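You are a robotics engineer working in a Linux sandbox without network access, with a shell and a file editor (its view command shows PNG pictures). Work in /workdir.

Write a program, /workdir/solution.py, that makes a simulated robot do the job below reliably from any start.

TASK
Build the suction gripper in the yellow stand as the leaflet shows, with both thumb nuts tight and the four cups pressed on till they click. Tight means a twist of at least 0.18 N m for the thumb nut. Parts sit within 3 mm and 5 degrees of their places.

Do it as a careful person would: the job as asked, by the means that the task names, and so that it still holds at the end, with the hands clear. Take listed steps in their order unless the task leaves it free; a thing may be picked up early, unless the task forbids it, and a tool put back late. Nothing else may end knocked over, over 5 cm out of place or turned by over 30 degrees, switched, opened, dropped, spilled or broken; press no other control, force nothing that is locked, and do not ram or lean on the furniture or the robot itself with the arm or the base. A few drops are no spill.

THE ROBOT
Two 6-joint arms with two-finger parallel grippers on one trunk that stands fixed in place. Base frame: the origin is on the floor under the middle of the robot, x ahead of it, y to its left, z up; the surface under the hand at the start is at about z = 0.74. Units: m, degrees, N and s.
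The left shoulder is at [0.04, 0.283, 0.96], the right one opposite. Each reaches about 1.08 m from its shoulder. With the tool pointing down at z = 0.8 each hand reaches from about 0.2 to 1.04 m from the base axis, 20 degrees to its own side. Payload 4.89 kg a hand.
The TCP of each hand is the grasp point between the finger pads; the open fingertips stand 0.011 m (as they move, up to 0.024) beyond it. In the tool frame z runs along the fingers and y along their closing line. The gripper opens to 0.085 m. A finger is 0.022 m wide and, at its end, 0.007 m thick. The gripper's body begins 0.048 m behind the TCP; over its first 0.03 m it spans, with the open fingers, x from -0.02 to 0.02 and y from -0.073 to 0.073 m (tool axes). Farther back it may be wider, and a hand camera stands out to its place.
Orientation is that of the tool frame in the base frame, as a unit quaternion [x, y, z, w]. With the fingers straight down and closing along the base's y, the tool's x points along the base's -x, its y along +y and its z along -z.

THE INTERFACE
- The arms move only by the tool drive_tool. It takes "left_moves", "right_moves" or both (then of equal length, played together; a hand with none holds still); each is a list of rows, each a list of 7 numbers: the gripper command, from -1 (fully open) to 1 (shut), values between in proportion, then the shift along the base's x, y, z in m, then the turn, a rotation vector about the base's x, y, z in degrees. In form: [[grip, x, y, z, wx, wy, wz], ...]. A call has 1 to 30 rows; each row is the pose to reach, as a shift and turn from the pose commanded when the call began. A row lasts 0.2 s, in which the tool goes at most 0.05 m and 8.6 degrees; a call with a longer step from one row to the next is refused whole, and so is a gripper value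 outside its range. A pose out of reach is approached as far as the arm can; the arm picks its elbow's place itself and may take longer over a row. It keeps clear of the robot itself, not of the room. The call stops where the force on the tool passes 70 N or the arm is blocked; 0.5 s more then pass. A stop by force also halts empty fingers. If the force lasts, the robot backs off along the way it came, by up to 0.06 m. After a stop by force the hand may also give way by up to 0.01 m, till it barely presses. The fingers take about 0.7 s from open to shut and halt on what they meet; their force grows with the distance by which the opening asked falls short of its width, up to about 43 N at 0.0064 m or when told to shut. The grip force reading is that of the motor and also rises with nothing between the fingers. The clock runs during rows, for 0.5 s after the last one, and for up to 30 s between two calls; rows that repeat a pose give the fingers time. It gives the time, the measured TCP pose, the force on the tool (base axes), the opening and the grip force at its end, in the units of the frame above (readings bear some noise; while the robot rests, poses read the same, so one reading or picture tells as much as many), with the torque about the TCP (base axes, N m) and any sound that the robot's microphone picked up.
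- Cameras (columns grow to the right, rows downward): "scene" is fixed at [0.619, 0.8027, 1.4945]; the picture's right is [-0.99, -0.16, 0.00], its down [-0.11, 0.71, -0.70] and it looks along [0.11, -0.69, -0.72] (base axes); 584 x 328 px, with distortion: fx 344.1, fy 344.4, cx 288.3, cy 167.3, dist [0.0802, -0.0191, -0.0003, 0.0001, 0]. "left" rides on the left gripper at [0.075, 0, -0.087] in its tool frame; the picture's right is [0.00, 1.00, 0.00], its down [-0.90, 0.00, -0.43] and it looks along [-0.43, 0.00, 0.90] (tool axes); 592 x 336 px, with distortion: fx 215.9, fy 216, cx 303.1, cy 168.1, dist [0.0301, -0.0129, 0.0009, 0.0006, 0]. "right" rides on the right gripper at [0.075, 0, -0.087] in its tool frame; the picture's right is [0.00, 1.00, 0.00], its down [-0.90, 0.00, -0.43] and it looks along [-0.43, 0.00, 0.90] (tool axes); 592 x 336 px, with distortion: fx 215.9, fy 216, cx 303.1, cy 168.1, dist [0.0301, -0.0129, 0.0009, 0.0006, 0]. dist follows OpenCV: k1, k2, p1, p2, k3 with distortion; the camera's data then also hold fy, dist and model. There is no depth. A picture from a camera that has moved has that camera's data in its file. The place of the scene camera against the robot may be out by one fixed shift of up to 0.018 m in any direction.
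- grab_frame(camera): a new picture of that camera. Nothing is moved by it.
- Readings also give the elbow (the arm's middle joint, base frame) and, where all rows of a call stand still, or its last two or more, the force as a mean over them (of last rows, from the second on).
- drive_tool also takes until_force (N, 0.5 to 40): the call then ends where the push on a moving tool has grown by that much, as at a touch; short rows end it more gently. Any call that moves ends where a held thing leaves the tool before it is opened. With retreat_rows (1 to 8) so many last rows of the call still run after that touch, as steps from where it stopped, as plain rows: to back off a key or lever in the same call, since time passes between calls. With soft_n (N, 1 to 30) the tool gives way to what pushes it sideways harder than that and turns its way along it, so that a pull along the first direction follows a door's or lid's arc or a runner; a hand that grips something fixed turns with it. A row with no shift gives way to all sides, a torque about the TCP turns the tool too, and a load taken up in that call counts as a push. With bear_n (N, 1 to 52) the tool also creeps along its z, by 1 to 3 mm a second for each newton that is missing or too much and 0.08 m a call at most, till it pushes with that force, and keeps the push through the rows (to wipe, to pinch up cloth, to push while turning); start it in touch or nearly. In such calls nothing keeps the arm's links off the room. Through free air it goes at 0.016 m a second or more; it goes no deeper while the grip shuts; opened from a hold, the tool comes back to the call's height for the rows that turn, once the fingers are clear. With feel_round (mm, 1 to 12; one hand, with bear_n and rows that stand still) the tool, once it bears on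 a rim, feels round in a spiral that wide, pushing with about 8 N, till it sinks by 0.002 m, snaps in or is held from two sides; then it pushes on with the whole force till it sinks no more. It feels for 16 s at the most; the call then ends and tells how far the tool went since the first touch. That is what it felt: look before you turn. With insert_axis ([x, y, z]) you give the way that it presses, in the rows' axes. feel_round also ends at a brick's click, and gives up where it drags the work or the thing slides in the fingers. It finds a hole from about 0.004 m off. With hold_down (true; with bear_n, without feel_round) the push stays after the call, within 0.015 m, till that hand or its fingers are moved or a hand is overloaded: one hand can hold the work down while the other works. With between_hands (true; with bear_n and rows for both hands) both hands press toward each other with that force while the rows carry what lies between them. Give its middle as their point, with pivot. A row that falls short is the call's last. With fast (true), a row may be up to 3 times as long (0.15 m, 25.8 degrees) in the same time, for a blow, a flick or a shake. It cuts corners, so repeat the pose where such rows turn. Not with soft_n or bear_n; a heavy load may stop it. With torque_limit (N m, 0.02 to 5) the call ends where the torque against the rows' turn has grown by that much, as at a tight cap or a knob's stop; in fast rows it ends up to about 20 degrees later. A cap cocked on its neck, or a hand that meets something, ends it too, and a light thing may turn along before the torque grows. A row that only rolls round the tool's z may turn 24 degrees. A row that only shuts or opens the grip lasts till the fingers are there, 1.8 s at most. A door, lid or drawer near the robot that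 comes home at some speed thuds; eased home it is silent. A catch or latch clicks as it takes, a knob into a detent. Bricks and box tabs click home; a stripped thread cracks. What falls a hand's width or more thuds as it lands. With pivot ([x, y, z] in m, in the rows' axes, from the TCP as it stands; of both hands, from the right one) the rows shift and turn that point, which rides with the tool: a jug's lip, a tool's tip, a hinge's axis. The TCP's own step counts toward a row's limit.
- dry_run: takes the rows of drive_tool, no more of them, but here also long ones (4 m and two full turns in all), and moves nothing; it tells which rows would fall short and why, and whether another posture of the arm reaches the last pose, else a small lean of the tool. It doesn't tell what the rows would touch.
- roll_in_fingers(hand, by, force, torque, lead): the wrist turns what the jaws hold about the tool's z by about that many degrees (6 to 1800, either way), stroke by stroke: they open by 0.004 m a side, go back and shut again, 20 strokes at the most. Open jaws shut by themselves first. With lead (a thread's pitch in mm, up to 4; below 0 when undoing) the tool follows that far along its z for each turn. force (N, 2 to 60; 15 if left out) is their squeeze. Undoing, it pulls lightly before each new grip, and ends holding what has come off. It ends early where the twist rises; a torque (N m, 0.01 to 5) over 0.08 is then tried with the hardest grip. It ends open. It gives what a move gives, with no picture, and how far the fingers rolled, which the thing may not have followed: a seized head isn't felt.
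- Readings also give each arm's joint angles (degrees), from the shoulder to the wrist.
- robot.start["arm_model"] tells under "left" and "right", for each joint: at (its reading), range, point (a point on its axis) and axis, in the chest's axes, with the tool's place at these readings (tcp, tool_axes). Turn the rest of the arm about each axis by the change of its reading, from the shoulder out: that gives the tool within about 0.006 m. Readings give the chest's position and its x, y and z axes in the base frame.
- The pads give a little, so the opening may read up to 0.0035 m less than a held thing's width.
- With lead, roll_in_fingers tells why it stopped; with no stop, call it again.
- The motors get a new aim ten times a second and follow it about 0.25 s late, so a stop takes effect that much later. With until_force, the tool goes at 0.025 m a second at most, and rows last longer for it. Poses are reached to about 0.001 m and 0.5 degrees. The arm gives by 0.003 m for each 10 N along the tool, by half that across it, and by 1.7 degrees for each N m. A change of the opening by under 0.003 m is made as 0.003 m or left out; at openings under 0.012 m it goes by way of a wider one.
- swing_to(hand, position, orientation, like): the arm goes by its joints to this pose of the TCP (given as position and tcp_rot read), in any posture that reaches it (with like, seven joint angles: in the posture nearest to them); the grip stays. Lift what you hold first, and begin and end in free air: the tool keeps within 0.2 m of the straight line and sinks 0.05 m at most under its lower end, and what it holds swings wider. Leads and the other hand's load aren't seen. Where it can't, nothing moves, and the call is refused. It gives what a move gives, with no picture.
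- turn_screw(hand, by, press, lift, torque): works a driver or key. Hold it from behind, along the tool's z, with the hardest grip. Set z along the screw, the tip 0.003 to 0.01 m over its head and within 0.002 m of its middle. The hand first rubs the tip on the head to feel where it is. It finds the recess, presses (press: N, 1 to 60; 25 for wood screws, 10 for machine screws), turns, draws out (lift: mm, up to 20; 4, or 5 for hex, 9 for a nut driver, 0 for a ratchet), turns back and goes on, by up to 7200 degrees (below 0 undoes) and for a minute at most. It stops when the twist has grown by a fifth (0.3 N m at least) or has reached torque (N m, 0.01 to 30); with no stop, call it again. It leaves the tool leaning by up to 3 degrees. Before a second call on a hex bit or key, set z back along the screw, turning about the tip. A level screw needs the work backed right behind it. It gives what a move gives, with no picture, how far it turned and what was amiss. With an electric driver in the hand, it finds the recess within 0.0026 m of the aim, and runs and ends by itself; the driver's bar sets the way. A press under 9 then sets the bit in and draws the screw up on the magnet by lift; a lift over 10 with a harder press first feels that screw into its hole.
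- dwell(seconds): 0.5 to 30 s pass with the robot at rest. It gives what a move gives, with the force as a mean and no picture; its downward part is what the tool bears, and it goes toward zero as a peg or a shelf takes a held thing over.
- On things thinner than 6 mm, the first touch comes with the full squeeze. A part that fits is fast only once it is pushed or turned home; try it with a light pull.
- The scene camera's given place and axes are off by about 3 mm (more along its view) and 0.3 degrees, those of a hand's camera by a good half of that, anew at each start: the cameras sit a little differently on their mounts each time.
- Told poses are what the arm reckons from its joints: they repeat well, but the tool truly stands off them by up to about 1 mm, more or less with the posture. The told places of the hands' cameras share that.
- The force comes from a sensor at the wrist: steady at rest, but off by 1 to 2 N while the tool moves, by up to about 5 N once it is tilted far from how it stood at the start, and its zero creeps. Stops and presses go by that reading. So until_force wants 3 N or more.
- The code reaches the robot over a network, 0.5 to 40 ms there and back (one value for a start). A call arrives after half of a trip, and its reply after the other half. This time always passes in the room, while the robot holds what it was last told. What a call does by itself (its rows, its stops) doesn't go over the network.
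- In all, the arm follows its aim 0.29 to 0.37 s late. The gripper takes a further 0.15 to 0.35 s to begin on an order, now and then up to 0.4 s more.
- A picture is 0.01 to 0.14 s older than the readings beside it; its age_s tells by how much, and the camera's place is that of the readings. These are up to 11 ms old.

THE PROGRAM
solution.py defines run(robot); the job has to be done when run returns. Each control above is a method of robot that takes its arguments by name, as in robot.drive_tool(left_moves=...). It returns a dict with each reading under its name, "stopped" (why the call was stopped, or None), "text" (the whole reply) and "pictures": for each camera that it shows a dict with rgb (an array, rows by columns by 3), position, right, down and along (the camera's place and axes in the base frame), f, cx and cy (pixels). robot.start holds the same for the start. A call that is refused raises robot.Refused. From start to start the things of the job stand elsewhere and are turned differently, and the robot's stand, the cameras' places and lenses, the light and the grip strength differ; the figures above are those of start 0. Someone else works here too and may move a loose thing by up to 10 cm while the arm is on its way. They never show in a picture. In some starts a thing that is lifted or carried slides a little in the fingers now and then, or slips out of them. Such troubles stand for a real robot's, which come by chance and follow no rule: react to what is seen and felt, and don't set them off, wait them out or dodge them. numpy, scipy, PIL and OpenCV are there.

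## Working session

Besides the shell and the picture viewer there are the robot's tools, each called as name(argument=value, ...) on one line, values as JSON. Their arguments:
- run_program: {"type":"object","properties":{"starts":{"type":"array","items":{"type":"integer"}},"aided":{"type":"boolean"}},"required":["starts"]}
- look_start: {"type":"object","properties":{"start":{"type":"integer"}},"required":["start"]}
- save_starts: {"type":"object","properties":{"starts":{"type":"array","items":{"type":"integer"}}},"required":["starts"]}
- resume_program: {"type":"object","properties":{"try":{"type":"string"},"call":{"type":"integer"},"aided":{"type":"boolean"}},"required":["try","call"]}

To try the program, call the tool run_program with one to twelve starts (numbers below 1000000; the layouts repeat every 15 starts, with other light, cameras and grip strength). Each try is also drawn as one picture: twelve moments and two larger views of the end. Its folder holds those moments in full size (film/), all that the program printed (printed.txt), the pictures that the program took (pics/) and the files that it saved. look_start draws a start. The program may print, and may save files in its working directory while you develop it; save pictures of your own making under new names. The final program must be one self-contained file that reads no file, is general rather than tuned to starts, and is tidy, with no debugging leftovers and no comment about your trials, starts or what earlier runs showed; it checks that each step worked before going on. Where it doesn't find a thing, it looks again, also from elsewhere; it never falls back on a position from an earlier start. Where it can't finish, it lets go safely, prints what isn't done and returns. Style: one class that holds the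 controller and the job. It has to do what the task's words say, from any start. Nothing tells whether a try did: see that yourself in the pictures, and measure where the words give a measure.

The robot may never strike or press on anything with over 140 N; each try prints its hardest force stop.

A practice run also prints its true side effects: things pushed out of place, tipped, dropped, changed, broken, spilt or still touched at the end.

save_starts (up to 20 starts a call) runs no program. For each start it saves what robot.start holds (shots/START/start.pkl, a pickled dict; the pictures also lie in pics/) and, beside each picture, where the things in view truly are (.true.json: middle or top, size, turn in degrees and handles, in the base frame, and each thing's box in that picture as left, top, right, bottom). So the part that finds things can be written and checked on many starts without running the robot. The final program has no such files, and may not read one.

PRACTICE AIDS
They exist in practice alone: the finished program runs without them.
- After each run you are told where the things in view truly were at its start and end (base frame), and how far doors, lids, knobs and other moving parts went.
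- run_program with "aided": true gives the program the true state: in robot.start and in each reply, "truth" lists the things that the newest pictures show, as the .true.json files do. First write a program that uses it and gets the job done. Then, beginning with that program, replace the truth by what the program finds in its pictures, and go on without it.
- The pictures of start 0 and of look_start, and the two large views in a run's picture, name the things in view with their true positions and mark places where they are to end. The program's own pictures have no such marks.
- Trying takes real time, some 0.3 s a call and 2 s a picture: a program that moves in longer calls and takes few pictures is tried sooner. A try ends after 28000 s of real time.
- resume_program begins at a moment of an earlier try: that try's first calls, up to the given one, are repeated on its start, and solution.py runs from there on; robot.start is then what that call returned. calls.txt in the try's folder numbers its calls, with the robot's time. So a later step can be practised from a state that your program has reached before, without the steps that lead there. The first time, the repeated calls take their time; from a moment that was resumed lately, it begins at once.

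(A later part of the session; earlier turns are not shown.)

```bash
cd /workdir && cat src/p3_planning.py
```

```text
# ---------------------------------------------------------------- room for the arm

REACH = 0.809
HOVER = 45 * MM


def arm_posture(hand, tool):
    """For this pose: how far the arm stretches, its last joint's angle, the way it points, and its wrist joints."""
    shoulder = np.array([0.06, 0.42 * SIDE[hand], 0.96])
    wrist = tool[:3, 3] - 0.242 * tool[:3, 2]
    x, y, _ = wrist - shoulder
    bearing = np.arctan2(y, x) + SIDE[hand] * np.arcsin(0.134 / np.hypot(x, y))
    ahead, across = np.array([np.cos(bearing), np.sin(bearing), 0]), np.array([-np.sin(bearing), np.cos(bearing), 0])
    link = UP * (tool[:3, 2] @ ahead) - ahead * tool[2, 2]
    link /= np.linalg.norm(link)
    joints = [wrist, wrist - 0.1 * link, wrist - 0.1 * link + 0.134 * SIDE[hand] * across]
    return Record(stretch=np.linalg.norm(joints[2] - shoulder), ahead=ahead, joints=np.array(joints),
                  roll=np.degrees(np.arctan2(-tool[:3, 1] @ link, -tool[:3, 0] @ link)))


def filled(solids, spacing=5 * MM):
    """Points along the edges and diagonals of convex solids, about this far apart."""
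    points = []
    for solid in solids:
        first, second = np.triu_indices(len(solid), 1)
        for share in np.linspace(0, 1, int(np.ptp(solid, axis=0).max() / spacing) + 2):
            points.append(solid[first] + share * (solid[second] - solid[first]))
    points = np.vstack([*solids, *points])
    return points[np.unique(np.round(points / spacing), axis=0, return_index=True)[1]]


@lru_cache(maxsize=None)
def hand_points(width):
    """The hand at this opening as points in the tool frame, and the spare room that each should have."""
    fingers = finger_solids(width)
    bulk = [box((64, 96), (-18, 18), (-117, -82)), box((30, 64), (-15, 15), (-117, -97)), box((-55, -30), (-30, 30), (-140, -90))]
    groups = [filled(fingers[:2] + fingers[5:7]), filled(fingers[2:5] + fingers[7:], 10 * MM),
              np.vstack([filled(bulk, 10 * MM)] + [ring(40, z) for z in range(-95, -240, -15)])]
    return np.vstack(groups), np.repeat([0, 4 * MM, 8 * MM], [len(group) for group in groups])


def height_map(things, ground=None):
    """The top of whatever stands on each cell."""
    heights = np.full(CELLS.shape[:2], TABLE, np.float32)
    solids = [apply(thing.frame, solid) for thing in things for solid in thing.kind.solids]
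    for corners in sorted(solids, key=lambda corners: corners[:, 2].max()):
        spots = (corners[:, 1::-1] - CELLS[0, 0, ::-1]) / CELL
        cv2.fillConvexPoly(heights, cv2.convexHull(np.int32(np.round(spots * 8))), float(corners[:, 2].max()), shift=3)
    return heights if ground is None else np.maximum(heights, ground)


def distance_from(mask):
    return cv2.distanceTransform(np.uint8(~mask), cv2.DIST_L2, 5) * CELL


def surroundings(views, things, stand):
    """Guessed heights of whatever else is on the table: the broader it is, the taller.  That suits the leaflet,
    which leans back behind the stand; other big things may overhang their fronts and get a wide berth."""
    for view in views:
        view.maps[("table",)] = np.maximum(colour_map(view, "table"), view.open & ~grown(masked(view, things).open, -2))
    bare = evidence(views, "table", CELLS, TABLE) > 0.4
    other = np.maximum.accumulate(grown(bare & table_top(views), -3), axis=0) & ~bare
    _, labels = cv2.connectedComponents(np.uint8(grown(grown(grown(other, 3), -8), 5)))
    big = sorted(set(labels[-1]) | set(labels[:, 0]) | set(labels[:, -1]), key=lambda label: distance_from(labels == label)[cell_of(stand[:3, 3])])
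    big = [label for label in big if label]
    for label in big[:1]:
        other |= cv2.fillConvexPoly(np.uint8(other), cv2.convexHull(cv2.findNonZero(np.uint8(labels == label))), 1) > 0
    heights = np.minimum(3 * distance_from(~other), 0.3)
    for label in big[1:]:
        heights[distance_from((labels == label) | np.roll(labels == label, -14, axis=0) & (CELLS[..., 0] < 1)) < 38 * MM] = 0.3
    return TABLE + heights


def room_in(heights):
    """At each level over the table, each cell's distance from what reaches that level."""
    return np.array([distance_from(heights > TABLE + level * CELL + MM / 2) for level in range(50)]) - CELL / 2


def clearance(room, points, spare):
    """The least sideways gap that these points keep beyond their spare room; below zero if they touch."""
    levels = (points[:, 2] - spare - TABLE) / CELL
    if levels.min() < 0:
        return -1.0
    return (room[(np.minimum(levels, len(room) - 1).astype(int), *cell_of(points))] - spare).min()


def rating(hand, tool, width, room):
    """How well a pose suits the arm and the room round it; None if it can't be taken from straight above."""
    arm = arm_posture(hand, tool)
    stretch = arm_posture(hand, raised(tool, HOVER)).stretch
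    if stretch > REACH or abs(arm.roll) > 165:
        return None
    points, spare = hand_points(width)
    gap = min(clearance(room, apply(tool, points), spare), clearance(room, arm.joints, 0.06))
    if gap < MM:
        return None
    return 10 * np.sqrt(min(gap / (12 * MM), 1)) - abs(arm.roll) / 150 - max(stretch - 0.79, 0) * 60


# ---------------------------------------------------------------- paths

def state_of(hand, tool):
    """A tool pose as (x, y, z, yaw, tilt, bank), with yaw wound as the arm's last joint is."""
    yaw = np.degrees(np.arctan2(-tool[1, 0], -tool[0, 0]))
    tilt, bank = np.degrees([np.arcsin(-tool[2, 0]), np.arctan2(tool[2, 1], -tool[2, 2])])
    roll = arm_posture(hand, tool).roll
    return np.array([*tool[:3, 3], roll + wrapped(yaw - roll), tilt, bank])


def pose_of(state):
    return tool_pose(state[:3], *state[3:])


def between(first, second, pace):
    """The states after the first, up to the second, in steps that one row can take."""
    change = second - first
    count = max(np.linalg.norm(change[:3]) / pace, np.linalg.norm(change[3:]) / 7.5, 1)
    return np.linspace(first, second, int(np.ceil(count)) + 1)[1:]


def route(hand, start, goal, points, heights, pace):
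    """States that lift these points of the tool frame, take them over everything on the way and lower them."""
    first, last = state_of(hand, start), state_of(hand, goal)
    states = np.vstack([first, between(first, last, pace)])
    heights = cv2.dilate(heights, cv2.getStructuringElement(cv2.MORPH_ELLIPSE, (13, 13)))
    for _ in range(3):
        needed = []
        for state in states:
            arm = arm_posture(hand, pose_of(state))
            state[:3] -= arm.ahead * max(arm.stretch - REACH - 2 * MM, 0)
            placed = np.vstack([apply(pose_of(state), points), arm.joints - 0.05 * UP])
            needed.append(state[2] + (heights[cell_of(placed)] - placed[:, 2]).max() + 20 * MM)
        needed = np.maximum(maximum_filter1d(needed, 3), states[:, 2])
        states[:, 2] = np.minimum(np.maximum.accumulate(needed), np.maximum.accumulate(needed[::-1])[::-1])
    lifted, lowered = (np.r_[end[:2], min(end[2] + HOVER, over[2]), end[3:]] for end, over in ((first, states[0]), (last, states[-1])))
    corners = [first, lifted, *states, lowered, last]
    return np.vstack([last] if np.allclose(corners, last) else
                     [between(a, b, pace) for a, b in zip(corners, corners[1:]) if not np.allclose(a, b)])


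def viewpoint(hand, place, yaw, distance):
    """The tool pose whose camera sees the place at a slant from about this far."""
    for tilt in range(20, 40, 5):
        tool = tool_pose((0, 0, 0), yaw, tilt)
        tool = shifted(tool, place - apply(tool, CAMERA_PLACE + distance * np.array([-0.35, 0, 0.94])))
        arm = arm_posture(hand, tool)
        if arm.stretch < REACH:
            break
    return shifted(tool, -arm.ahead * max(arm.stretch - REACH, 0))


# ---------------------------------------------------------------- grips

def grip_pose(grip, tilt, floor, depth):
    """The tool in the frame of a handle: the pads' lowest corner at floor, the other past the axis (by depth, if given)."""
    sine, cosine = np.sin(np.radians(abs(tilt))), abs(np.cos(np.radians(tilt)))
    past = depth or MM * (22 * cosine - 11 * (1 - abs(tilt) / 45))
    tip = (np.sign(tilt) * (past - 11 * MM * cosine), 0, floor + 11 * MM * sine)
    return tool_pose(tip, 0, tilt) @ pose((0, 0, -tip_reach(grip.width - grip.squeeze / 3)))


def grip_frames(kind, frame, grip):
    """The handle's frames in which the fingers can close on it."""
    spins = range(0, 360, 15 if kind.round else 180)
    if lying(frame):
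        spins = np.degrees(np.arctan2(frame[2, 1], frame[2, 0])) + np.array([0, 180])
    return [frame @ pose((grip.x, 0, 0), (0, 0, spin)) for spin in spins]


def best_move(kind, frame, goals, grips, tilts, room):
    """The best way to take the part from this pose to one of the (pose, cost) goals in a single grip, or None.
    grips are (handle, floor, depth) as grip_pose takes them."""
    best = None
    for grip, floor, depth in grips:
        gripped = frame @ grip.tipping
        starts = grip_frames(kind, gripped, grip)
        ends = [(end, cost) for goal, cost in goals for end in grip_frames(kind, goal, grip)]
        for hand, tilt in ((hand, tilt) for tilt in sorted(tilts, key=abs) for hand in SIDE):
            price = grip.price + min(abs(tilt), abs(abs(tilt) - 90)) / 8 + (3 if depth else 0)
            if best and best.score > 20 - price:
                continue
            held = grip_pose(grip, tilt, floor, depth)
            picks = [(rating(hand, start @ held, grip.width + 14 * MM, room), start @ held) for start in starts]
            picks = [(score, state_of(hand, pick)[3], pick) for score, pick in picks if score is not None]
            for end, cost in ends if picks else ():
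                score = rating(hand, raised(end @ held, 3 * MM), grip.width + 8 * MM, room)
                if score is None:
                    continue
                last_yaw = state_of(hand, end @ held)[3]
                total, pick = max(((score + other - abs(yaw - last_yaw) / 150 - price - cost, pick)
                                   for other, yaw, pick in picks), key=lambda pair: pair[0])
                if not best or total > best.score:
                    best = Record(score=total, hand=hand, grip=grip, pick=pick, put=end @ held, held=inverse(pick) @ gripped)
    return best


def free_spots(kind, frame, heights, top, next_place, hands):
    """Places on the table with room for the part, where one of these hands can take it from above, as goals."""
    free = distance_from((heights > TABLE + MM) | ~grown(top, -8))
    spots = CELLS[::4, ::4].reshape(-1, 2)
    reach = np.min([np.hypot(spots[:, 0] - 0.06, spots[:, 1] - 0.42 * SIDE[hand]) for hand in hands], axis=0)
    way = np.linalg.norm(spots - frame[:2, 3], axis=1) + np.linalg.norm(spots - next_place[:2, 3], axis=1)
    goals = []
    for yaw in [0] if kind.round else heading(frame) + np.arange(-45, 46, 15):
        spine = apply(pose(turn=(0, 0, yaw)), np.linspace(-1, 1, 9)[:, None] * (kind.size[0] - kind.size[1], 0, 0))
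        gap = free[cell_of(spots[:, None] + spine[:, :2])].min(axis=1) - kind.size[1]
        cost = np.where((reach < 0.89) & (gap > 12 * MM), 8 * way + 150 * np.maximum(45 * MM - gap, 0), np.inf)
        for _ in range(8 if kind.round else 3):
            choice = np.argmin(cost)
            if np.isfinite(cost[choice]):
                goals.append((pose((*spots[choice], TABLE), (0, 0, yaw)), cost[choice]))
            cost[np.linalg.norm(spots - spots[choice], axis=1) < 0.09] = np.inf
    least = min((cost for _, cost in goals), default=0)
    return [(goal, cost - least) for goal, cost in goals]


def turning_grip(kind, from_foot):
    """The grip on a round part that lets the fingers both stand it on one end and lay it down."""
    key = kind.solids[kind.key]
    height = kind.height - key[:, 2].mean() if from_foot else key[:, 2].mean()
    return kind.handles[0], max(height - 14 * MM, 1.5 * MM), key[:, 0].max() - 1.5 * MM


def righting_move(kind, frame, spots, room):
    """The move that stands a fallen round part on one of the spots, else one that lays it there so that the next can."""
    grip, slanted, crosswise = turning_grip(kind, False), range(-60, 61, 5), [*range(-130, -60, 10), *range(70, 131, 10)]
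    move = lying(frame) and best_move(kind, frame, spots, [grip], slanted, room)
    if move:
        return move
    onward = [grip_pose(grip[0], tilt, *grip[1:]) for tilt in (-45, 45)]
    goals = [(goal, cost) for spot, cost in spots for goal in attitudes(kind, spot)[2:]
             if any(rating(hand, start @ held, grip[0].width + 14 * MM, room)
                    for hand in SIDE for start in grip_frames(kind, goal, grip[0]) for held in onward)]
    if lying(frame):
        return best_move(kind, frame, goals, [grip], crosswise, room)
    goals = [(flipped(kind, goal), cost) for goal, cost in goals]
    move = best_move(kind, flipped(kind, frame), goals, [turning_grip(kind, True)], slanted, room)
    return move and Record(**{**vars(move), "held": flipped(kind, move.held)})


def plan_move(kind, frame, heights, top, seat, step=None):
    """The move that takes the part to its seat, else one that leaves it where and how a later move can, or None."""
    room, body = room_in(heights), kind.handles[0]
    standing = upright(frame) or not kind.round
    if standing and step:
        grips = [(grip, max(grip.floor, TABLE - frame[2, 3]), None) for grip in kind.handles]
        move = best_move(kind, frame, [(seat, 0)], grips, range(-step.tilt, step.tilt + 1, 10), room)
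        if move:
            return Record(**vars(move), final=True)
    over_seat = tool_pose(seat[:3, 3] + (HOVER + body.floor + 27 * MM) * UP)
    hands = [hand for hand in SIDE if arm_posture(hand, over_seat).stretch < REACH] or list(SIDE)
    spots = free_spots(kind, frame, heights, top, seat, hands)
    if standing:
        depths = (None, 5 * MM) if kind.round else [None]
        grips = [(grip, max(grip.floor, 0), depth) for grip in kind.handles for depth in depths]
        move = best_move(kind, frame, spots, grips, range(-45, 46, 5), room)
    else:
        move = righting_move(kind, frame, spots, room)
    return move and Record(**vars(move), final=False)
```

```bash
cd /workdir && cat src/p4_builder.py
```

```text
# ---------------------------------------------------------------- the robot at work

# Poses (x, y, z, yaw, tilt) from which the hand cameras overlook the table, and where an idle hand waits.
OVERLOOK = {"left": [(0.715, 0.45, 0.953, 0, 0), (0.88, 0.45, 0.984, 0, 20), (0.86, 0.132, 0.987, -10, 22), (0.715, 0.15, 0.953, 0, 0)],
            "right": [(0.715, -0.3, 0.953, 0, 0), (0.88, -0.3, 0.984, 0, 20), (0.86, -0.062, 0.987, 10, 22), (0.715, -0.08, 0.953, 0, 0)]}
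PARKED = {hand: (0.58, 0.45 * side, 1.05, 0, 0) for hand, side in SIDE.items()}
HINT, PRESENT, LIKELY, SURE = 0.07, 0.15, 0.25, 0.45
NUT_TORQUE, NUT_PITCH = 0.25, 1.0
LIP_OPENING, LIP_FORCE = 30 * MM, 26


def apart_from(things, others):
    return [thing for thing in things if all(thing is not other for other in others)]


class Stuck(Exception):
    """The job can't be taken any further."""


class GripperBuilder:
    """Moves the arms, keeps track of the things on the table and works through the leaflet."""

    def __init__(self, robot):
        self.robot, self.reading = robot, robot.start
        self.opening = dict.fromkeys(SIDE, OPEN)
        self.mount = dict.fromkeys(SIDE, CAMERA_PLACE)
        self.table_colour = {}
        self.parked, self.holding = set(), None
        self.bumps, self.clicked = 0, False
        self.things, self.built = [], []
        self.top = np.ones(CELLS.shape[:2], bool)
        self.ground = height_map([]) + 0.1

    # -------------------------------------------------------- moving

    def tool(self, hand):
        frame = pose(self.reading[hand + "_position"])
        frame[:3, :3] = Rotation.from_quat(self.reading[hand + "_tcp_rot"]).as_matrix()
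        return frame

    def width(self, hand):
        return self.reading[hand + "_gripper_width"]

    def drive(self, hand, frames, **options):
        """Runs the tool through these poses; returns why it was stopped, or None."""
        grip = float(np.clip(1 - 2 * self.opening[hand] / OPEN, -1, 1))
        for first in range(0, len(frames), 22):
            here = self.tool(hand)
            rows = [[grip, *(frame - here)[:3, 3].tolist(), *turn_between(here, frame).tolist()] for frame in frames[first:first + 22]]
            self.reading = self.robot.drive_tool(**{hand + "_moves": rows}, **options)
            self.clicked |= "snap" in self.reading["text"]
            stopped = self.reading["stopped"]
            if stopped:
                if not options: self.note('STOPPED', stopped[14:90], self.tool(hand)[:3, 3], self.reading[hand + "_ft_force"]) #dbg
                self.bumps += not options and "left the tool" not in stopped
                if self.bumps > 2:
                    raise Stuck("the arm keeps meeting something")
                return stopped
        return None

    def follow(self, hand, states, **options):
        return self.drive(hand, [pose_of(state) for state in [*states, states[-1]]], **options)

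    def line(self, hand, goal, pace=0.02, **options):
        return self.follow(hand, between(state_of(hand, self.tool(hand)), state_of(hand, goal), pace), **options)

    def rise(self, hand, height=HOVER):
        return self.line(hand, raised(self.tool(hand), height))

    def settle(self, hand, goal):
        """Brings the tool to the pose exactly.  The arm ignores tiny moves, so each correction starts with a hop."""
        stopped = self.line(hand, goal)
        for _ in range(2):
            if not stopped and apart(self.tool(hand), goal) > 0.3 * MM:
                stopped = self.line(hand, raised(goal, 6 * MM)) or self.line(hand, goal)
        return stopped

    def jaws(self, hand, opening):
        self.opening[hand] = opening
        self.drive(hand, [self.tool(hand)])

    def park(self, hand):
        self.parked, self.opening[hand] = set(SIDE), OPEN
        self.travel(hand, pose_of(PARKED[hand]))

    def travel(self, hand, goal, load=None):
        """Takes the hand, with the part that it holds, over everything to the pose; the other hand keeps away."""
        for other in set(SIDE) - {hand} - self.parked:
            self.park(other)
        self.parked = set(SIDE) - {hand}
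        points = np.vstack([hand_points(round(width, 3))[0] for width in (self.width(hand), self.opening[hand])])
        if load:
            points = np.vstack([points, apply(load.held, filled(load.kind.solids, 10 * MM))])
        return self.follow(hand, route(hand, self.tool(hand), goal, points, self.heights(load), 0.03 if load else 0.04))

    # -------------------------------------------------------- looking

    def known(self, kind=None):
        return [thing for thing in self.things if thing.frame is not None and (kind is None or thing.kind is kind)]

    def heights(self, *without):
        return height_map(apart_from(self.known(), without), self.ground)

    def look(self, hand):
        picture = self.robot.grab_frame(camera=hand)["pictures"][hand]
        view = make_view(picture, self.tool(hand)[:3, 3], self.width(hand), self.mount[hand])
        if hand in self.table_colour:
            balance(view, self.table_colour[hand])
        self.saw(hand, picture, view) #dbg
        return view

    def overlook(self):
        """Views of the whole table.  The first ones also tell each camera's colours and its true place."""
        views = []
        for hand, states in OVERLOOK.items():
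            self.opening[hand], own = OPEN, []
            for state in states:
                self.travel(hand, pose_of(state))
                own.append(self.look(hand))
            if hand not in self.table_colour:
                self.table_colour[hand] = table_colour(own)
                for view in own:
                    balance(view, self.table_colour[hand])
                self.mount[hand] = true_mount(own, self.width(hand))
                for view in own:
                    view.place = apply(view.tool, self.mount[hand])
            views += own
        return views

    def inspect(self, place, distance):
        """Views of a place from two sides."""
        hand = min(SIDE, key=lambda hand: arm_posture(hand, tool_pose(place)).stretch)
        self.opening[hand], views = OPEN, []
        for yaw in (-50, 50):
            tool = viewpoint(hand, place, yaw, distance)
            points = apply(tool, hand_points(OPEN)[0])
            self.travel(hand, raised(tool, max((self.heights()[cell_of(points)] - points[:, 2]).max() + 20 * MM, 0)))
            views.append(self.look(hand))
        return views

    def find(self, views, kind, allowed, fallen=False):
        """(likeness, pose) of what may be things of this kind that aren't known yet, the likeliest first."""
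        taken, found = [middle(kind, thing.frame) for thing in self.known(kind)], []
        for score, frame in sightings(views, kind, allowed, height_map(self.known()), taken, fallen):
            if score > HINT and is_new(kind, frame, taken):
                if score > 0.2: self.note('  found', kind.name, score, middle(kind, frame), lean(frame)) #dbg
                taken.append(middle(kind, frame))
                found.append((score, frame))
        return found

    def spot(self, part, views, allowed, fallen=True):
        """Tries to find the part in these views, with a closer look at each place where they only hint at it."""
        enough = SURE if part.kind.round else LIKELY
        for score, frame in self.find(views, part.kind, allowed & (self.ground < TABLE + 0.09), fallen)[:3]:
            if fallen or score < enough + 0.1:
                place = middle(part.kind, frame)
                closer = self.inspect(place, 0.16 + part.kind.size[0] / 2)
                score, frame = (self.find(closer, part.kind, within(place, 0.03), fallen) + [(0, None)])[0]
            if score > enough - 0.1:
                part.frame = frame
                self.note('spotted', part.kind.name, score, middle(part.kind, frame), lean(frame)) #dbg
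                return True
        return False

    def search(self, part, place):
        """Looks for a part round a place, then over the whole table, then patch by patch from close up."""
        part.frame, place = None, np.r_[place[:2], TABLE]
        self.note('SEARCH', part.kind.name, place) #dbg
        if self.spot(part, self.inspect(place, 0.25), self.top & within(place, 0.18)) or self.spot(part, self.overlook(), self.top):
            return
        patches = CELLS[44::64, 32::64][self.top[44::64, 32::64]]
        for patch in sorted(patches, key=lambda patch: np.linalg.norm(patch - place[:2])):
            if self.spot(part, self.inspect(np.r_[patch, TABLE], 0.2), self.top & within(patch, 0.13)):
                return
        raise Stuck("no " + part.kind.name + " is to be seen")

    def survey(self):
        """Finds the stand and all the parts, and maps what else is in the way."""
        views = self.overlook()
        self.top = table_top(views)
        stand = Record(kind=STAND, frame=None)
        self.things.append(stand)
        self.built.append(stand)
        stand.frame = next((frame for score, frame in self.find(views, STAND, self.top) if score > LIKELY), None)
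        if stand.frame is None:
            self.search(stand, CELLS[self.top].mean(axis=0))
        self.top = grown(self.top, 2) & within(stand.frame[:3, 3], 0.55)
        for kind, count in sorted([(BLOCK, 1)] + [(step.kind, len(step.seats)) for step in LEAFLET], key=lambda pair: pair[0].round):
            frames = [frame for score, frame in self.find(views, kind, self.top) if score > (SURE if kind.round else LIKELY)]
            self.things += [Record(kind=kind, frame=frame) for frame in (frames + [None] * count)[:count]]
        self.things += [Record(kind=REST, frame=raised(gasket.frame, -REST.height)) for gasket in self.known(GASKET)]
        self.ground = surroundings(views, self.known(), stand.frame)
        close = self.inspect(stand.frame[:3, 3], 0.2)
        stand.frame = fit(close, STAND, stand.frame, freedom((3, 3, 0), (0, 0, 1.5)), (5, 3))
        for part in self.things:
            if part.frame is None and part.kind.handles:
                if not (self.spot(part, close, within(stand.frame[:3, 3], 0.13), False) or self.spot(part, views, self.top, False)):
                    self.search(part, stand.frame[:3, 3])
        self.ground = surroundings(views, self.known(), stand.frame)

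    # -------------------------------------------------------- handling

    def holds(self, move):
        return move.grip.width - move.grip.squeeze + MM < self.width(move.hand) < move.grip.width + 4 * MM

    def pick(self, part, move):
        """Has a last look at the part and grasps it; if it isn't where it was thought to be, finds it again."""
        hand, grip, kind = move.hand, move.grip, part.kind
        self.opening[hand] = grip.width + 14 * MM
        self.travel(hand, raised(move.pick, HOVER))
        view = self.look(hand)
        frame = fit([view], kind, part.frame, resting_ways(kind, part.frame, 6))
        self.note('hover', likeness([view], kind, frame), (frame - part.frame)[:2, 3] / MM, turn_between(part.frame, frame)[2]); self.shot('hover', view, kind, frame) #dbg
        if likeness([view], kind, frame) > LIKELY:
            part.frame, goal = frame, frame @ grip.tipping @ inverse(move.held)
            if apart(goal, move.pick) > 5 * MM:
                return False
            self.line(hand, raised(goal, HOVER - 8 * MM))
            if not self.line(hand, goal, 5 * MM, until_force=8):
                self.jaws(hand, grip.width - grip.squeeze)
                self.note('grip', self.width(hand) / MM, self.reading[hand + "_gripper_force"], (self.tool(hand) - goal)[:3, 3] / MM) #dbg
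                if self.holds(move):
                    view = self.look(hand)
                    across = view.tool[:3, 1]
                    frame = shifted(goal @ move.held, across * ((view.tool - goal)[:3, 3] @ across))
                    part.frame = fit([view], kind, frame, freedom((2, 0, 0), axes=np.c_[np.cross(across, UP), across, UP]), (4, 3))
                    part.held, self.holding = inverse(view.tool) @ part.frame, move
                    self.note('held', likeness([view], kind, part.frame), (part.held - move.held)[:3, 3] / MM); self.shot('held', view, kind, part.frame) #dbg
                    return True
            else: self.note('BLOCKED', (self.tool(hand) - goal)[:3, 3] / MM) #dbg
            self.let_go(move)
        self.search(part, middle(kind, part.frame))
        return False

    def let_go(self, move):
        self.jaws(move.hand, max(move.grip.width + 8 * MM, self.opening[move.hand]))
        self.holding = None
        self.rise(move.hand)

    def carry(self, part, move, target, height):
        """Brings the part this high over its target and sees how it now sits in the fingers.
        Returns the tool pose that would put it there, or None if it was lost."""
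        hand, kind = move.hand, part.kind
        if self.travel(hand, raised(target @ inverse(part.held), height), part) or not self.holds(move):
            self.note('LOST', kind.name, self.width(hand) / MM, 'thud' in self.reading["text"]) #dbg
            return None
        view = self.look(hand)
        frame = view.tool @ part.held
        ways = freedom((0, 0, 5)) if kind.round else freedom((3, 3, 5), (0, 3, 5), frame[:3, :3])
        frame = fit([view], kind, frame, ways, (8, 6, 4, 3))
        self.note('in hand', likeness([view], kind, frame), (frame - view.tool @ part.held)[:3, 3] / MM, turn_between(view.tool @ part.held, frame)); self.shot('inhand', view, kind, frame) #dbg
        part.held = inverse(view.tool) @ frame
        return target @ inverse(part.held)

    def put_down(self, part, move, target):
        """Sets the held part down at the target; if it was lost on the way, finds it again."""
        hand = move.hand
        goal = self.carry(part, move, target, HOVER)
        if goal is not None and not self.line(hand, raised(goal, HOVER - 6 * MM)):
            self.line(hand, raised(goal, 12 * MM), 5 * MM, until_force=3) or self.line(hand, raised(goal, -3 * MM), 1.5 * MM, until_force=3)
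            self.note('put down', (self.tool(hand) - goal)[:3, 3] / MM) #dbg
        arrived = goal is not None and self.holds(move) and abs((self.tool(hand) - goal)[2, 3]) < 8 * MM
        place = middle(part.kind, self.tool(hand) @ part.held)
        self.let_go(move)
        part.frame = target
        if not arrived:
            self.search(part, place)

    def set_aside(self, part, place):
        """Moves a part to a free spot away from the place; False if there is no way to."""
        move = plan_move(part.kind, part.frame, self.heights(part), self.top & ~within(place[:3, 3], 0.14), self.built[0].frame)
        self.note('PLAN aside', part.kind.name, self.brief(move)) #dbg
        if move and self.pick(part, move):
            self.put_down(part, move, move.put @ move.held)
        return bool(move)

    def make_way(self, part, step, target):
        """Sets aside one of the neighbours that keep the hand from the part; False if that is of no use."""
        neighbours = [other for other in apart_from(self.loose(), [part]) if apart(other.frame, part.frame) < 0.1 + other.kind.size[0]]
        neighbours.sort(key=lambda other: (not other.kind.round, apart(other.frame, part.frame)))
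        for count in range(1, len(neighbours) + 1):
            if plan_move(part.kind, part.frame, self.heights(part, *neighbours[:count]), self.top, target, step):
                return any(self.set_aside(other, part.frame) for other in neighbours[count - 1::-1])
        return False

    # -------------------------------------------------------- fitting the parts

    def sight(self, step, host, move):
        """Aims the move by a look at the host from where the hand will be with the part."""
        self.opening[move.hand] = OPEN
        self.travel(move.hand, raised(move.put, step.entry + 12 * MM))
        below = self.built[:[id(thing) for thing in self.built].index(id(host)) + 1]
        others = [Record(kind=getattr(thing, "showing", thing.kind), frame=thing.frame)
                  for thing in apart_from(self.known(), below) if thing.kind.handles]
        for look in (lambda: [self.look(move.hand)], lambda: self.inspect(host.frame[:3, 3], 0.2)):
            views = [masked(view, others) for view in look()]
            frame = fit(views, host.kind, host.frame, freedom((3, 3, 0.3), (0.2, 0.2, 1.5)), (5, 3))
            if likeness(views, host.kind, frame) > PRESENT:
                break
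        else:
            raise Stuck("the " + host.kind.name + " is no longer in its place")
        view = views[0] #dbg
        seat, change = (move.put @ move.held)[:3, 3], frame @ inverse(host.frame)
        self.note('sight', likeness([view], host.kind, frame), (apply(change, seat) - seat) / MM, turn_between(host.frame, frame)); self.shot('sight', view, host.kind, frame) #dbg
        change = pose((*apply(change, seat)[:2], seat[2]), (0, 0, heading(change))) @ pose(-seat)
        host.frame, move.put = change @ host.frame, change @ move.put

    def push(self, hand, goal, force, done):
        """Pushes down towards the tool pose and, if that hasn't done it, feels round for the way in."""
        self.line(hand, raised(goal, -(6 + 0.8 * force) * MM), 2 * MM, until_force=force)
        self.note('pressed', (self.tool(hand) - goal)[:3, 3] / MM, self.reading[hand + "_ft_force"], done()) #dbg
        if not done():
            self.drive(hand, [self.tool(hand)] * 4, bear_n=max(force + 4, 9), feel_round=4, insert_axis=[0, 0, -1])
            self.note('FELT', (self.tool(hand) - goal)[:3, 3] / MM, self.reading[hand + "_ft_force"], done(), (self.reading["stopped"] or '')[28:70]) #dbg
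        return done()

    def press(self, step, move, goal):
        """Presses the held part in; True if it is still held and has sunk to the tool pose."""
        def done():
            return (self.tool(move.hand) - goal)[2, 3] < step.slack or not self.holds(move)

        return self.push(move.hand, goal, step.force, done) and self.holds(move)

    def click(self, move):
        """Presses a cup, which is round again now that it is let go, home by its lip with the fingertips."""
        self.opening[move.hand] = LIP_OPENING
        lip = raised(move.put, CUP.height - move.grip.floor)
        self.travel(move.hand, raised(lip, 20 * MM))
        clicked = self.push(move.hand, lip, LIP_FORCE, lambda: self.clicked)
        self.rise(move.hand, 30 * MM)
        return clicked

    def tighten(self, part, move):
        """Takes the nut, which sits on its stud, squarely by the head and runs it down until it is tight."""
        hand = move.hand
        goal = raised(self.tool(hand), (self.tool(hand) @ (part.held - move.held))[2, 3])
        self.jaws(hand, move.grip.width + 8 * MM)
        self.line(hand, goal, 2 * MM, until_force=8)
        for _ in range(5):
            if self.quick: self.reading = self.robot.roll_in_fingers(hand=hand, by=200, force=20, torque=0.25, lead=1.0); return True #dbg
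            self.reading = self.robot.roll_in_fingers(hand=hand, by=1800, force=20, torque=NUT_TORQUE, lead=NUT_PITCH)
            self.note('rolled', self.reading["stopped"], (self.tool(hand) - goal)[:3, 3] / MM) #dbg
            if self.reading["stopped"]:
                return "torque asked" in self.reading["stopped"]
        return False

    def sits(self, part, step, target, home, views):
        """Whether the views show the part in its seat or, unless it was felt to be home, over it; that becomes its pose."""
        kind = step.showing
        ways = freedom((0.4, 0.4, 3)) if kind.round else freedom((2, 2, 2), (0, 0, 1))
        frames = [fit(views, kind, raised(target, height), ways, (5, 3)) for height in np.linspace(0, step.slack if home else step.entry, 3)]
        score, frame = max(((likeness(views, kind, frame), frame) for frame in frames), key=lambda pair: pair[0])
        self.note('sits', score, (frame - target)[:3, 3] / MM); self.shot('sits', views[0], kind, frame) #dbg
        part.frame = frame
        return score > (PRESENT if home else LIKELY)

    def insert(self, part, step, move):
        """Puts the held part into its seat and checks that it is home."""
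        hand, kind, target = move.hand, part.kind, move.put @ move.held
        engaged, self.clicked = apart(part.frame, target) < 3 * MM, False
        home = engaged and self.press(step, move, raised(self.tool(hand), (target - part.frame)[2, 3]))
        for _ in range(2):
            goal = self.carry(part, move, target, step.entry + 22 * MM) if self.holds(move) and not home else None
            if goal is not None and not self.settle(hand, raised(goal, step.entry + 5 * MM)):
                home = self.press(step, move, goal)
        if self.holds(move) and not (home or engaged):
            self.put_down(part, move, part.frame)
            return False
        place = middle(kind, self.tool(hand) @ part.held)
        if home and kind is NUT:
            home = self.tighten(part, move)
        self.let_go(move)
        if np.linalg.norm((place - target[:3, 3])[:2]) < 0.04:
            if self.sits(part, step, target, home, [self.look(hand)]) or self.sits(part, step, target, home, self.inspect(target[:3, 3], 0.17)):
                return home and (kind is not CUP or self.click(move))
        self.search(part, place)
        return False

    def loose(self, kind=None):
        return [thing for thing in apart_from(self.known(kind), self.built) if thing.kind.handles]

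    def install(self, step, seat):
        """Gets one more part of the step's kind into this seat.  One that has fallen on the work is taken first."""
        host = self.known(step.host)[0]
        for _ in range(20):
            target, parts = host.frame @ seat, sorted(self.loose(step.kind), key=lambda part: -part.frame[1, 3])
            parts = [part for part in parts if self.on_work(part)] or parts
            moves = ((part, plan_move(part.kind, part.frame, self.heights(part), self.top, target, step)) for part in parts)
            part, move = next((pair for pair in moves if pair[1]), (None, None))
            self.note('PLAN', step.kind.name, self.brief(move)) #dbg
            if not move:
                if not any(self.make_way(part, step, target) for part in parts):
                    raise Stuck("the hand can't get at the " + step.kind.name)
            elif not move.final:
                if self.pick(part, move):
                    self.put_down(part, move, move.put @ move.held)
            else:
                if not self.on_work(part):
                    self.sight(step, host, move)
                if self.pick(part, move) and self.insert(part, step, move):
                    part.frame, part.showing = host.frame @ seat, step.showing
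                    self.built.append(part)
                    return
        raise Stuck("the " + step.kind.name + " won't go home")

    # -------------------------------------------------------- the job

    def on_work(self, part):
        """Whether the part is in or over the housing's place."""
        return np.all(np.abs(apply(inverse(self.built[0].frame), middle(part.kind, part.frame))[:2]) < (0.135, 0.046))

    def clear_stand(self):
        """Takes small parts out of the housing's place."""
        for _ in range(12):
            strays = [part for part in self.loose() if part.kind.round and self.on_work(part)]
            if not strays:
                return
            if not any(self.set_aside(part, self.built[0].frame) for part in strays):
                break
        raise Stuck("the stand can't be cleared")

    def build(self):
        self.survey()
        self.clear_stand()
        for step in LEAFLET:
            host = self.known(step.host)[0]
            for seat in sorted(step.seats, key=lambda seat: -(host.frame @ seat)[1, 3]):
                self.install(step, seat)

    def finish(self):
        """Sets down whatever is still held and takes both hands clear."""
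        self.bumps = 0
        if self.holding:
            self.line(self.holding.hand, raised(self.tool(self.holding.hand), -0.3), 5 * MM, until_force=4)
            self.let_go(self.holding)
        for hand in set(SIDE) - self.parked:
            self.park(hand)

    def work(self):
        for task in (self.build, self.finish):
            try:
                task()
            except (Stuck, self.robot.Refused) as reason:
                print("Stopped:", reason)
        for step in LEAFLET:
            missing = len(step.seats) - sum(part.kind is step.kind for part in self.built)
            if missing:
                print(f"Not done: {missing} x {step.kind.name}")


def run(robot):
    GripperBuilder(robot).work()
```

```bash
cd /workdir && cat src/dev.py; cat sm.py ov.py pv.py t30.py t31.py t13.py ed.py lg.sh; ls tests; ls runs | tail -12
```

```text
import pickle, time, traceback
def _fmt(x):
    if isinstance(x, (float, np.floating)): return '%.4g' % x if abs(x) >= 10 else '%.2f' % x
    if isinstance(x, np.ndarray): return '[' + ' '.join(('%.3f' if 0.7 < x.ravel()[-1] < 1.1 and 0.55 < x.ravel()[0] < 1.2 else '%.1f') % v for v in x.ravel()) + ']'
    if isinstance(x, (list, tuple)): return '(' + ' '.join(map(_fmt, x)) + ')'
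    return str(x)
class Dev(GripperBuilder):
    quick = QUICK
    def __init__(self, robot):
        super().__init__(robot); self.log = open('log.txt', 'w'); self.n = 0; self.shots = []; self.pics = []
    def note(self, *a):
        self.log.write('%5.0f ' % self.reading['time_s'] + ' '.join(map(_fmt, a)) + '\n'); self.log.flush()
    def saw(self, hand, picture, view):
        self.pics.append(dict({k: v for k, v in picture.items() if k != 'rgb'}, png=cv2.imencode('.png', picture['rgb'])[1], hand=hand, p=self.reading[hand + '_position'], w=self.width(hand), t=self.reading['time_s'],
                              things=[(t.kind.name, t.frame, any(t is b for b in self.built)) for t in self.things]))
        view.n = len(self.pics) - 1
    def brief(self, move):
        if not move: return None
        f = lambda s: '(%.3f %.3f %.3f %.0f %.0f_%.0f)' % tuple(s)
        return '%s %s %.1f %s>%s' % ('final' if move.final else 'stage', move.hand, move.score, f(state_of(move.hand, move.pick)), f(state_of(move.hand, move.put)))
    def shot(self, tag, view, kind, frame):
        e = np.vstack([outline(view, kind, frame), marked_edges(view, kind, frame)]); u = project(view, e[:, :3])
        self.shots.append(dict(tag=tag, n=view.n, kind=kind.name, frame=frame, u=np.float32(u[sample(view.open, u) > 0.5]), t=self.reading['time_s']))
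    def travel(self, hand, goal, load=None):
        if not hasattr(self, 'rng'): self.rng = np.random.default_rng(int(abs(self.robot.start['pictures']['left']['rgb'].sum())))
        self.dropping = bool(load) and self.rng.random() < DROP.get(load.kind.name, DROP.get('all', 0)) * 0.35 ** getattr(load, 'drops', 0)
        self.load = load
        return super().travel(hand, goal, load)
    def follow(self, hand, states, **options):
        if not (getattr(self, 'dropping', False) and len(states) > 5): return super().follow(hand, states, **options)
        self.dropping = False; self.load.drops = getattr(self.load, 'drops', 0) + 1
        k = int(self.rng.integers(3, min(len(states) - 1, 12))); here = self.tool(hand); w = self.opening[hand]
        frames = [pose_of(s) for s in states[:k + 2]]
        rows = [[1 - 2 * (w + (0.02 if i >= k else 0)) / OPEN, *(f - here)[:3, 3].tolist(), *turn_between(here, f).tolist()] for i, f in enumerate(frames)]
        self.reading = self.robot.drive_tool(**{hand + '_moves': rows + rows[-1:] * 2})
        self.note('INDUCED row %d/%d' % (k, len(states)), self.tool(hand)[:3, 3]); self.jaws(hand, w)
        return 'left the tool'
    def dump(self):
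        pickle.dump(dict(pics=self.pics, shots=self.shots, mount=self.mount, table=self.table_colour, top=self.top, ground=self.ground), open('dev.pkl', 'wb'))
def run(robot):
    b = Dev(robot)
    try: (TEST if 'TEST' in globals() else Dev.work)(b)
    except Exception: print(traceback.format_exc()[-700:]); b.note(traceback.format_exc())
    b.dump()
"""sm.py START... : one line per insertion"""
import sys,glob,re
for s in sys.argv[1:]:
    d=s if '/' in s else sorted(glob.glob(f'/workdir/runs/*_start{s}'))[-1]; print(d); line=''
    for l in open(d+'/log.txt'):
        m=re.match(r'\s*(\d+) +(.*)',l)
        if not m: print(l.rstrip()[:150]); continue
        t,r=m.groups(); w=r.split()
        if w[0] in('found','grip','held'): continue
        if w[0]=='PLAN':
            print(line); mm=re.match(r'PLAN (.*) (final|stage) (\w)\w+ \S+ \(.* (\S+) (\S+)\)>\(.* (\S+) (\S+)\)',r)
            line=t+' '+('%s %s %s/%s'%(mm[1][:10],mm[3].upper() if mm[2]=='final' else mm[3],mm[6],mm[7]) if mm else r)
        elif w[0]=='hover': line+=' |hov '+w[1]
        elif w[0]=='sight': line+=' |si '+' '.join(w[1:5])
        elif w[0]=='in': line+=' |ih '+w[2]+' '+(w[5][:-1] if w[3]=='[0.0' and w[4]=='0.0' else ' '.join(w[3:]))
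        elif w[0]=='pressed': line+=' |pr '+' '.join(w[1:4])
        elif w[0]=='FELT': line+=' |FELT '+' '.join(w[1:4])+('' if 'True' in r else ' NO')
        elif w[0]=='rolled': line+=' |roll '+('tight ' if 'torque asked' in r else '' if 'None' in r else r[7:60])+w[-1][:-1]
        else: line+=' |'+r[:70]
    print(line)
"""ov.py START|RUNDIR t0 t1 [tags] : overlays of the fits logged between these times"""
from lib import *
import sys
def load(s):
    d=s if '/' in str(s) else sorted(glob.glob(f'runs/*_start{s}'))[-1]
    return pickle.load(open(d+'/dev.pkl','rb'))
def view(d,n):
    p=dict(d['pics'][n]); p['rgb']=cv2.imdecode(p['png'],1); v=make_view(p,p['p'],p['w'],d['mount'][p['hand']]); balance(v,d['table'][p['hand']]); v.hand=p['hand']; return v
def tile(d,sh,size=240):
    v=view(d,sh['n']); u=sh['u']; im=np.clip(255*(v.rgb*np.float32([0.43,0.51,0.57]))**0.65,0,255).astype(np.uint8)
    if not len(u): return cv2.resize(im,(size,size))
    c=(u.min(0)+u.max(0))/2; half=int(max(np.ptp(u,axis=0).max()/2+10,30)); x0,y0=int(c[0])-half,int(c[1])-half; s=size/2/half
    crop=cv2.resize(cv2.warpAffine(im,np.float32([[1,0,-x0],[0,1,-y0]]),(2*half,2*half)),(size,size),interpolation=cv2.INTER_CUBIC)
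    for q in (u-[x0,y0]+0.5)*s-0.5: cv2.circle(crop,(int(q[0]*16),int(q[1]*16)),12 if s>2 else 5,(255,0,255),-1,cv2.LINE_AA,4)
    return crop
if __name__=='__main__':
    d=load(sys.argv[1]); S=[s for s in d['shots'] if float(sys.argv[2])<=s['t']<=float(sys.argv[3]) and (len(sys.argv)<5 or s['tag'] in sys.argv[4].split(','))]
    cols=6 if len(S)>8 else 4 if len(S)>3 else len(S)
    grid([tile(d,s,min(1440//cols,480)) for s in S[:24]],'pics/a.png',cols,flip=False,labels=['%.0f %s %s'%(s['t'],s['tag'],s['kind']) for s in S])
"""pv.py START t0 t1 [step] : whole pictures taken between these times"""
from ov import *
d=load(sys.argv[1]); N=[i for i,q in enumerate(d['pics']) if float(sys.argv[2])<=q['t']<=float(sys.argv[3])][::int(sys.argv[4]) if len(sys.argv)>4 else 1][:9]
ims=[np.clip(255*(view(d,n).rgb*np.float32([0.43,0.51,0.57]))**0.65,0,255).astype(np.uint8) for n in N]
grid(ims,'pics/a.png',2 if len(ims)<=4 else 3,flip=False,labels=['#%d t%.0f %s'%(n,d['pics'][n]['t'],d['pics'][n]['hand']) for n in N])
"""state of a run at its last picture: height map with the parts"""
from ov import *
K={k.name:k for k in list(KIND.values())+[STAND,BLOCK,REST]}
def state(run,n=-1):
    d=load(run); b=GripperBuilder(Record(start={})); b.top,b.ground=d['top'],d['ground']
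    for k,f,built in d['pics'][n]['things']:
        t=Record(kind=K[k],frame=f); b.things.append(t)
        if built: b.built.append(t)
    b.built.sort(key=lambda t:t.frame[2,3]); return d,b
def plot(b):
    h=b.heights(); im=cv2.applyColorMap(np.uint8(np.clip((h-TABLE)/0.1,0,1)**0.6*255),cv2.COLORMAP_VIRIDIS); im[~b.top]//=2
    return cv2.resize(im[::-1,::-1],None,fx=2,fy=2,interpolation=cv2.INTER_NEAREST)
if __name__=='__main__':
    ims=[]
    for run in sys.argv[1:]:
        d,b=state(run); ims.append(plot(b))
        for t in b.loose():
            if lean(t.frame)>3: print(run,t.kind.name,middle(t.kind,t.frame).round(3),t.frame[:3,2].round(2))
    cv2.imwrite('pics/a.png',np.vstack(ims))
from t30 import *
import time
for run,ns,kind,c in (('runs/021_start4',(45,46),GASKET,(0.841,0.126,0.814)),('runs/021_start4',(47,48),GASKET,(0.841,0.126,0.814))):
    d,b=state(run,ns[0]); vs=[view(d,n) for n in ns]; allowed=within(np.array(c),0.18); items=[]
    for h in (0,0.025,0.05,0.075):
        for st in candidates(vs,kind,allowed,TABLE+h,kind.solids[kind.key][:,2].max())[:2]:
            out=[]
            for turn in ((0,0,0),(0,20,0),(0,-20,0),(25,0,0),(-25,0,0)):
                f=st@pose(turn=turn); t=time.time()
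                for rr in ((20,14,10,6),(8,5,3)): f=fit(vs,kind,f,resting_ways(kind,f,15,20,15),rr)
                l=likeness(vs,kind,f); out.append('%.2f(%.0f,%.0f)'%(l,np.linalg.norm(middle(kind,f)-c)*1000,lean(f))); items.append((l,f))
            print(h,st[:2,3].round(3),heading(st).round(),*out,'%.2fs'%(time.time()-t))
    l,f=max(items,key=lambda x:x[0]); print(middle(kind,f),f[2,:3].round(2))
grid([draw(v,[(kind,f)],s=1.2) for v in vs],'pics/a.png',2,flip=False)
from lib import *
import time,sys
W=pickle.load(open("worlds.pkl","rb")); K={k.name:k for k in list(KIND.values())+[STAND,BLOCK,REST]}
for n in map(int,sys.argv[1:]):
    b=GripperBuilder(Record(start={})); th,b.top,b.ground=W[n]; b.things=[Record(kind=K[k],frame=f) for k,f in th]; t1=time.time(); out=[]
    stand=b.known(STAND)[0]; b.built=[stand]
    def tag(m): return '%s%s%d%s'%(m.hand[0].upper() if m.final else m.hand[0],('x' if m.grip.x else '')+('b%.0f_'%state_of(m.hand,m.pick)[5] if lean(m.grip.tipping)>1 else ''),round(state_of(m.hand,m.pick)[4]),'(%.0f)'%m.score if m.score<10 else '')
    for p in b.known():
        if p.kind.round and b.on_work(p):
            m=plan_move(p.kind,p.frame,b.heights(p),b.top&~within(stand.frame[:3,3],0.14),stand.frame); out.append('clear '+(tag(m) if m else 'FAIL'))
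            if m: p.frame=m.put@m.held
    for st in LEAFLET:
        host=b.known(st.host)[0]; out.append('|'+st.kind.name[:4])
        for seat in sorted(st.seats,key=lambda s:-(host.frame@s)[1,3]):
            for k in range(4):
                loose=sorted(b.loose(st.kind),key=lambda p:-p.frame[1,3])
                p,m=next(((p,m) for p in loose for m in [plan_move(p.kind,p.frame,b.heights(p),b.top,host.frame@seat,st)] if m),(None,None))
                if not m: out.append('FAIL'); break
                out.append(tag(m)); p.frame=m.put@m.held
                if m.final: b.built.append(p); break
    print(n,'%.0fs'%(time.time()-t1),*out)
def sub(path, old, new):
    s=open(path).read(); assert s.count(old)==1,(path,old,s.count(old)); open(path,'w').write(s.replace(old,new))
def between(path, a, z, new):
    s=open(path).read(); i=s.index(a); j=s.index(z,i) if z else len(s); open(path,'w').write(s[:i]+new+s[j:])
g,v,p,b=['/workdir/src/'+n for n in('p1_geometry.py','p2_vision.py','p3_planning.py','p4_builder.py')]
#!/bin/sh
# lg.sh START [grep pattern]: log of the newest run of this start
d=$(ls -d /workdir/runs/*_start$1 | tail -1); echo $d; if [ -n "$2" ]; then grep -E "$2" $d/log.txt; else cat $d/log.txt; fi
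cup1.py
017_start3
017_start6
018_start2
019_start2
020_start100
020_start101
020_start102
020_start103
021_start13
021_start2
021_start4
021_start7
```

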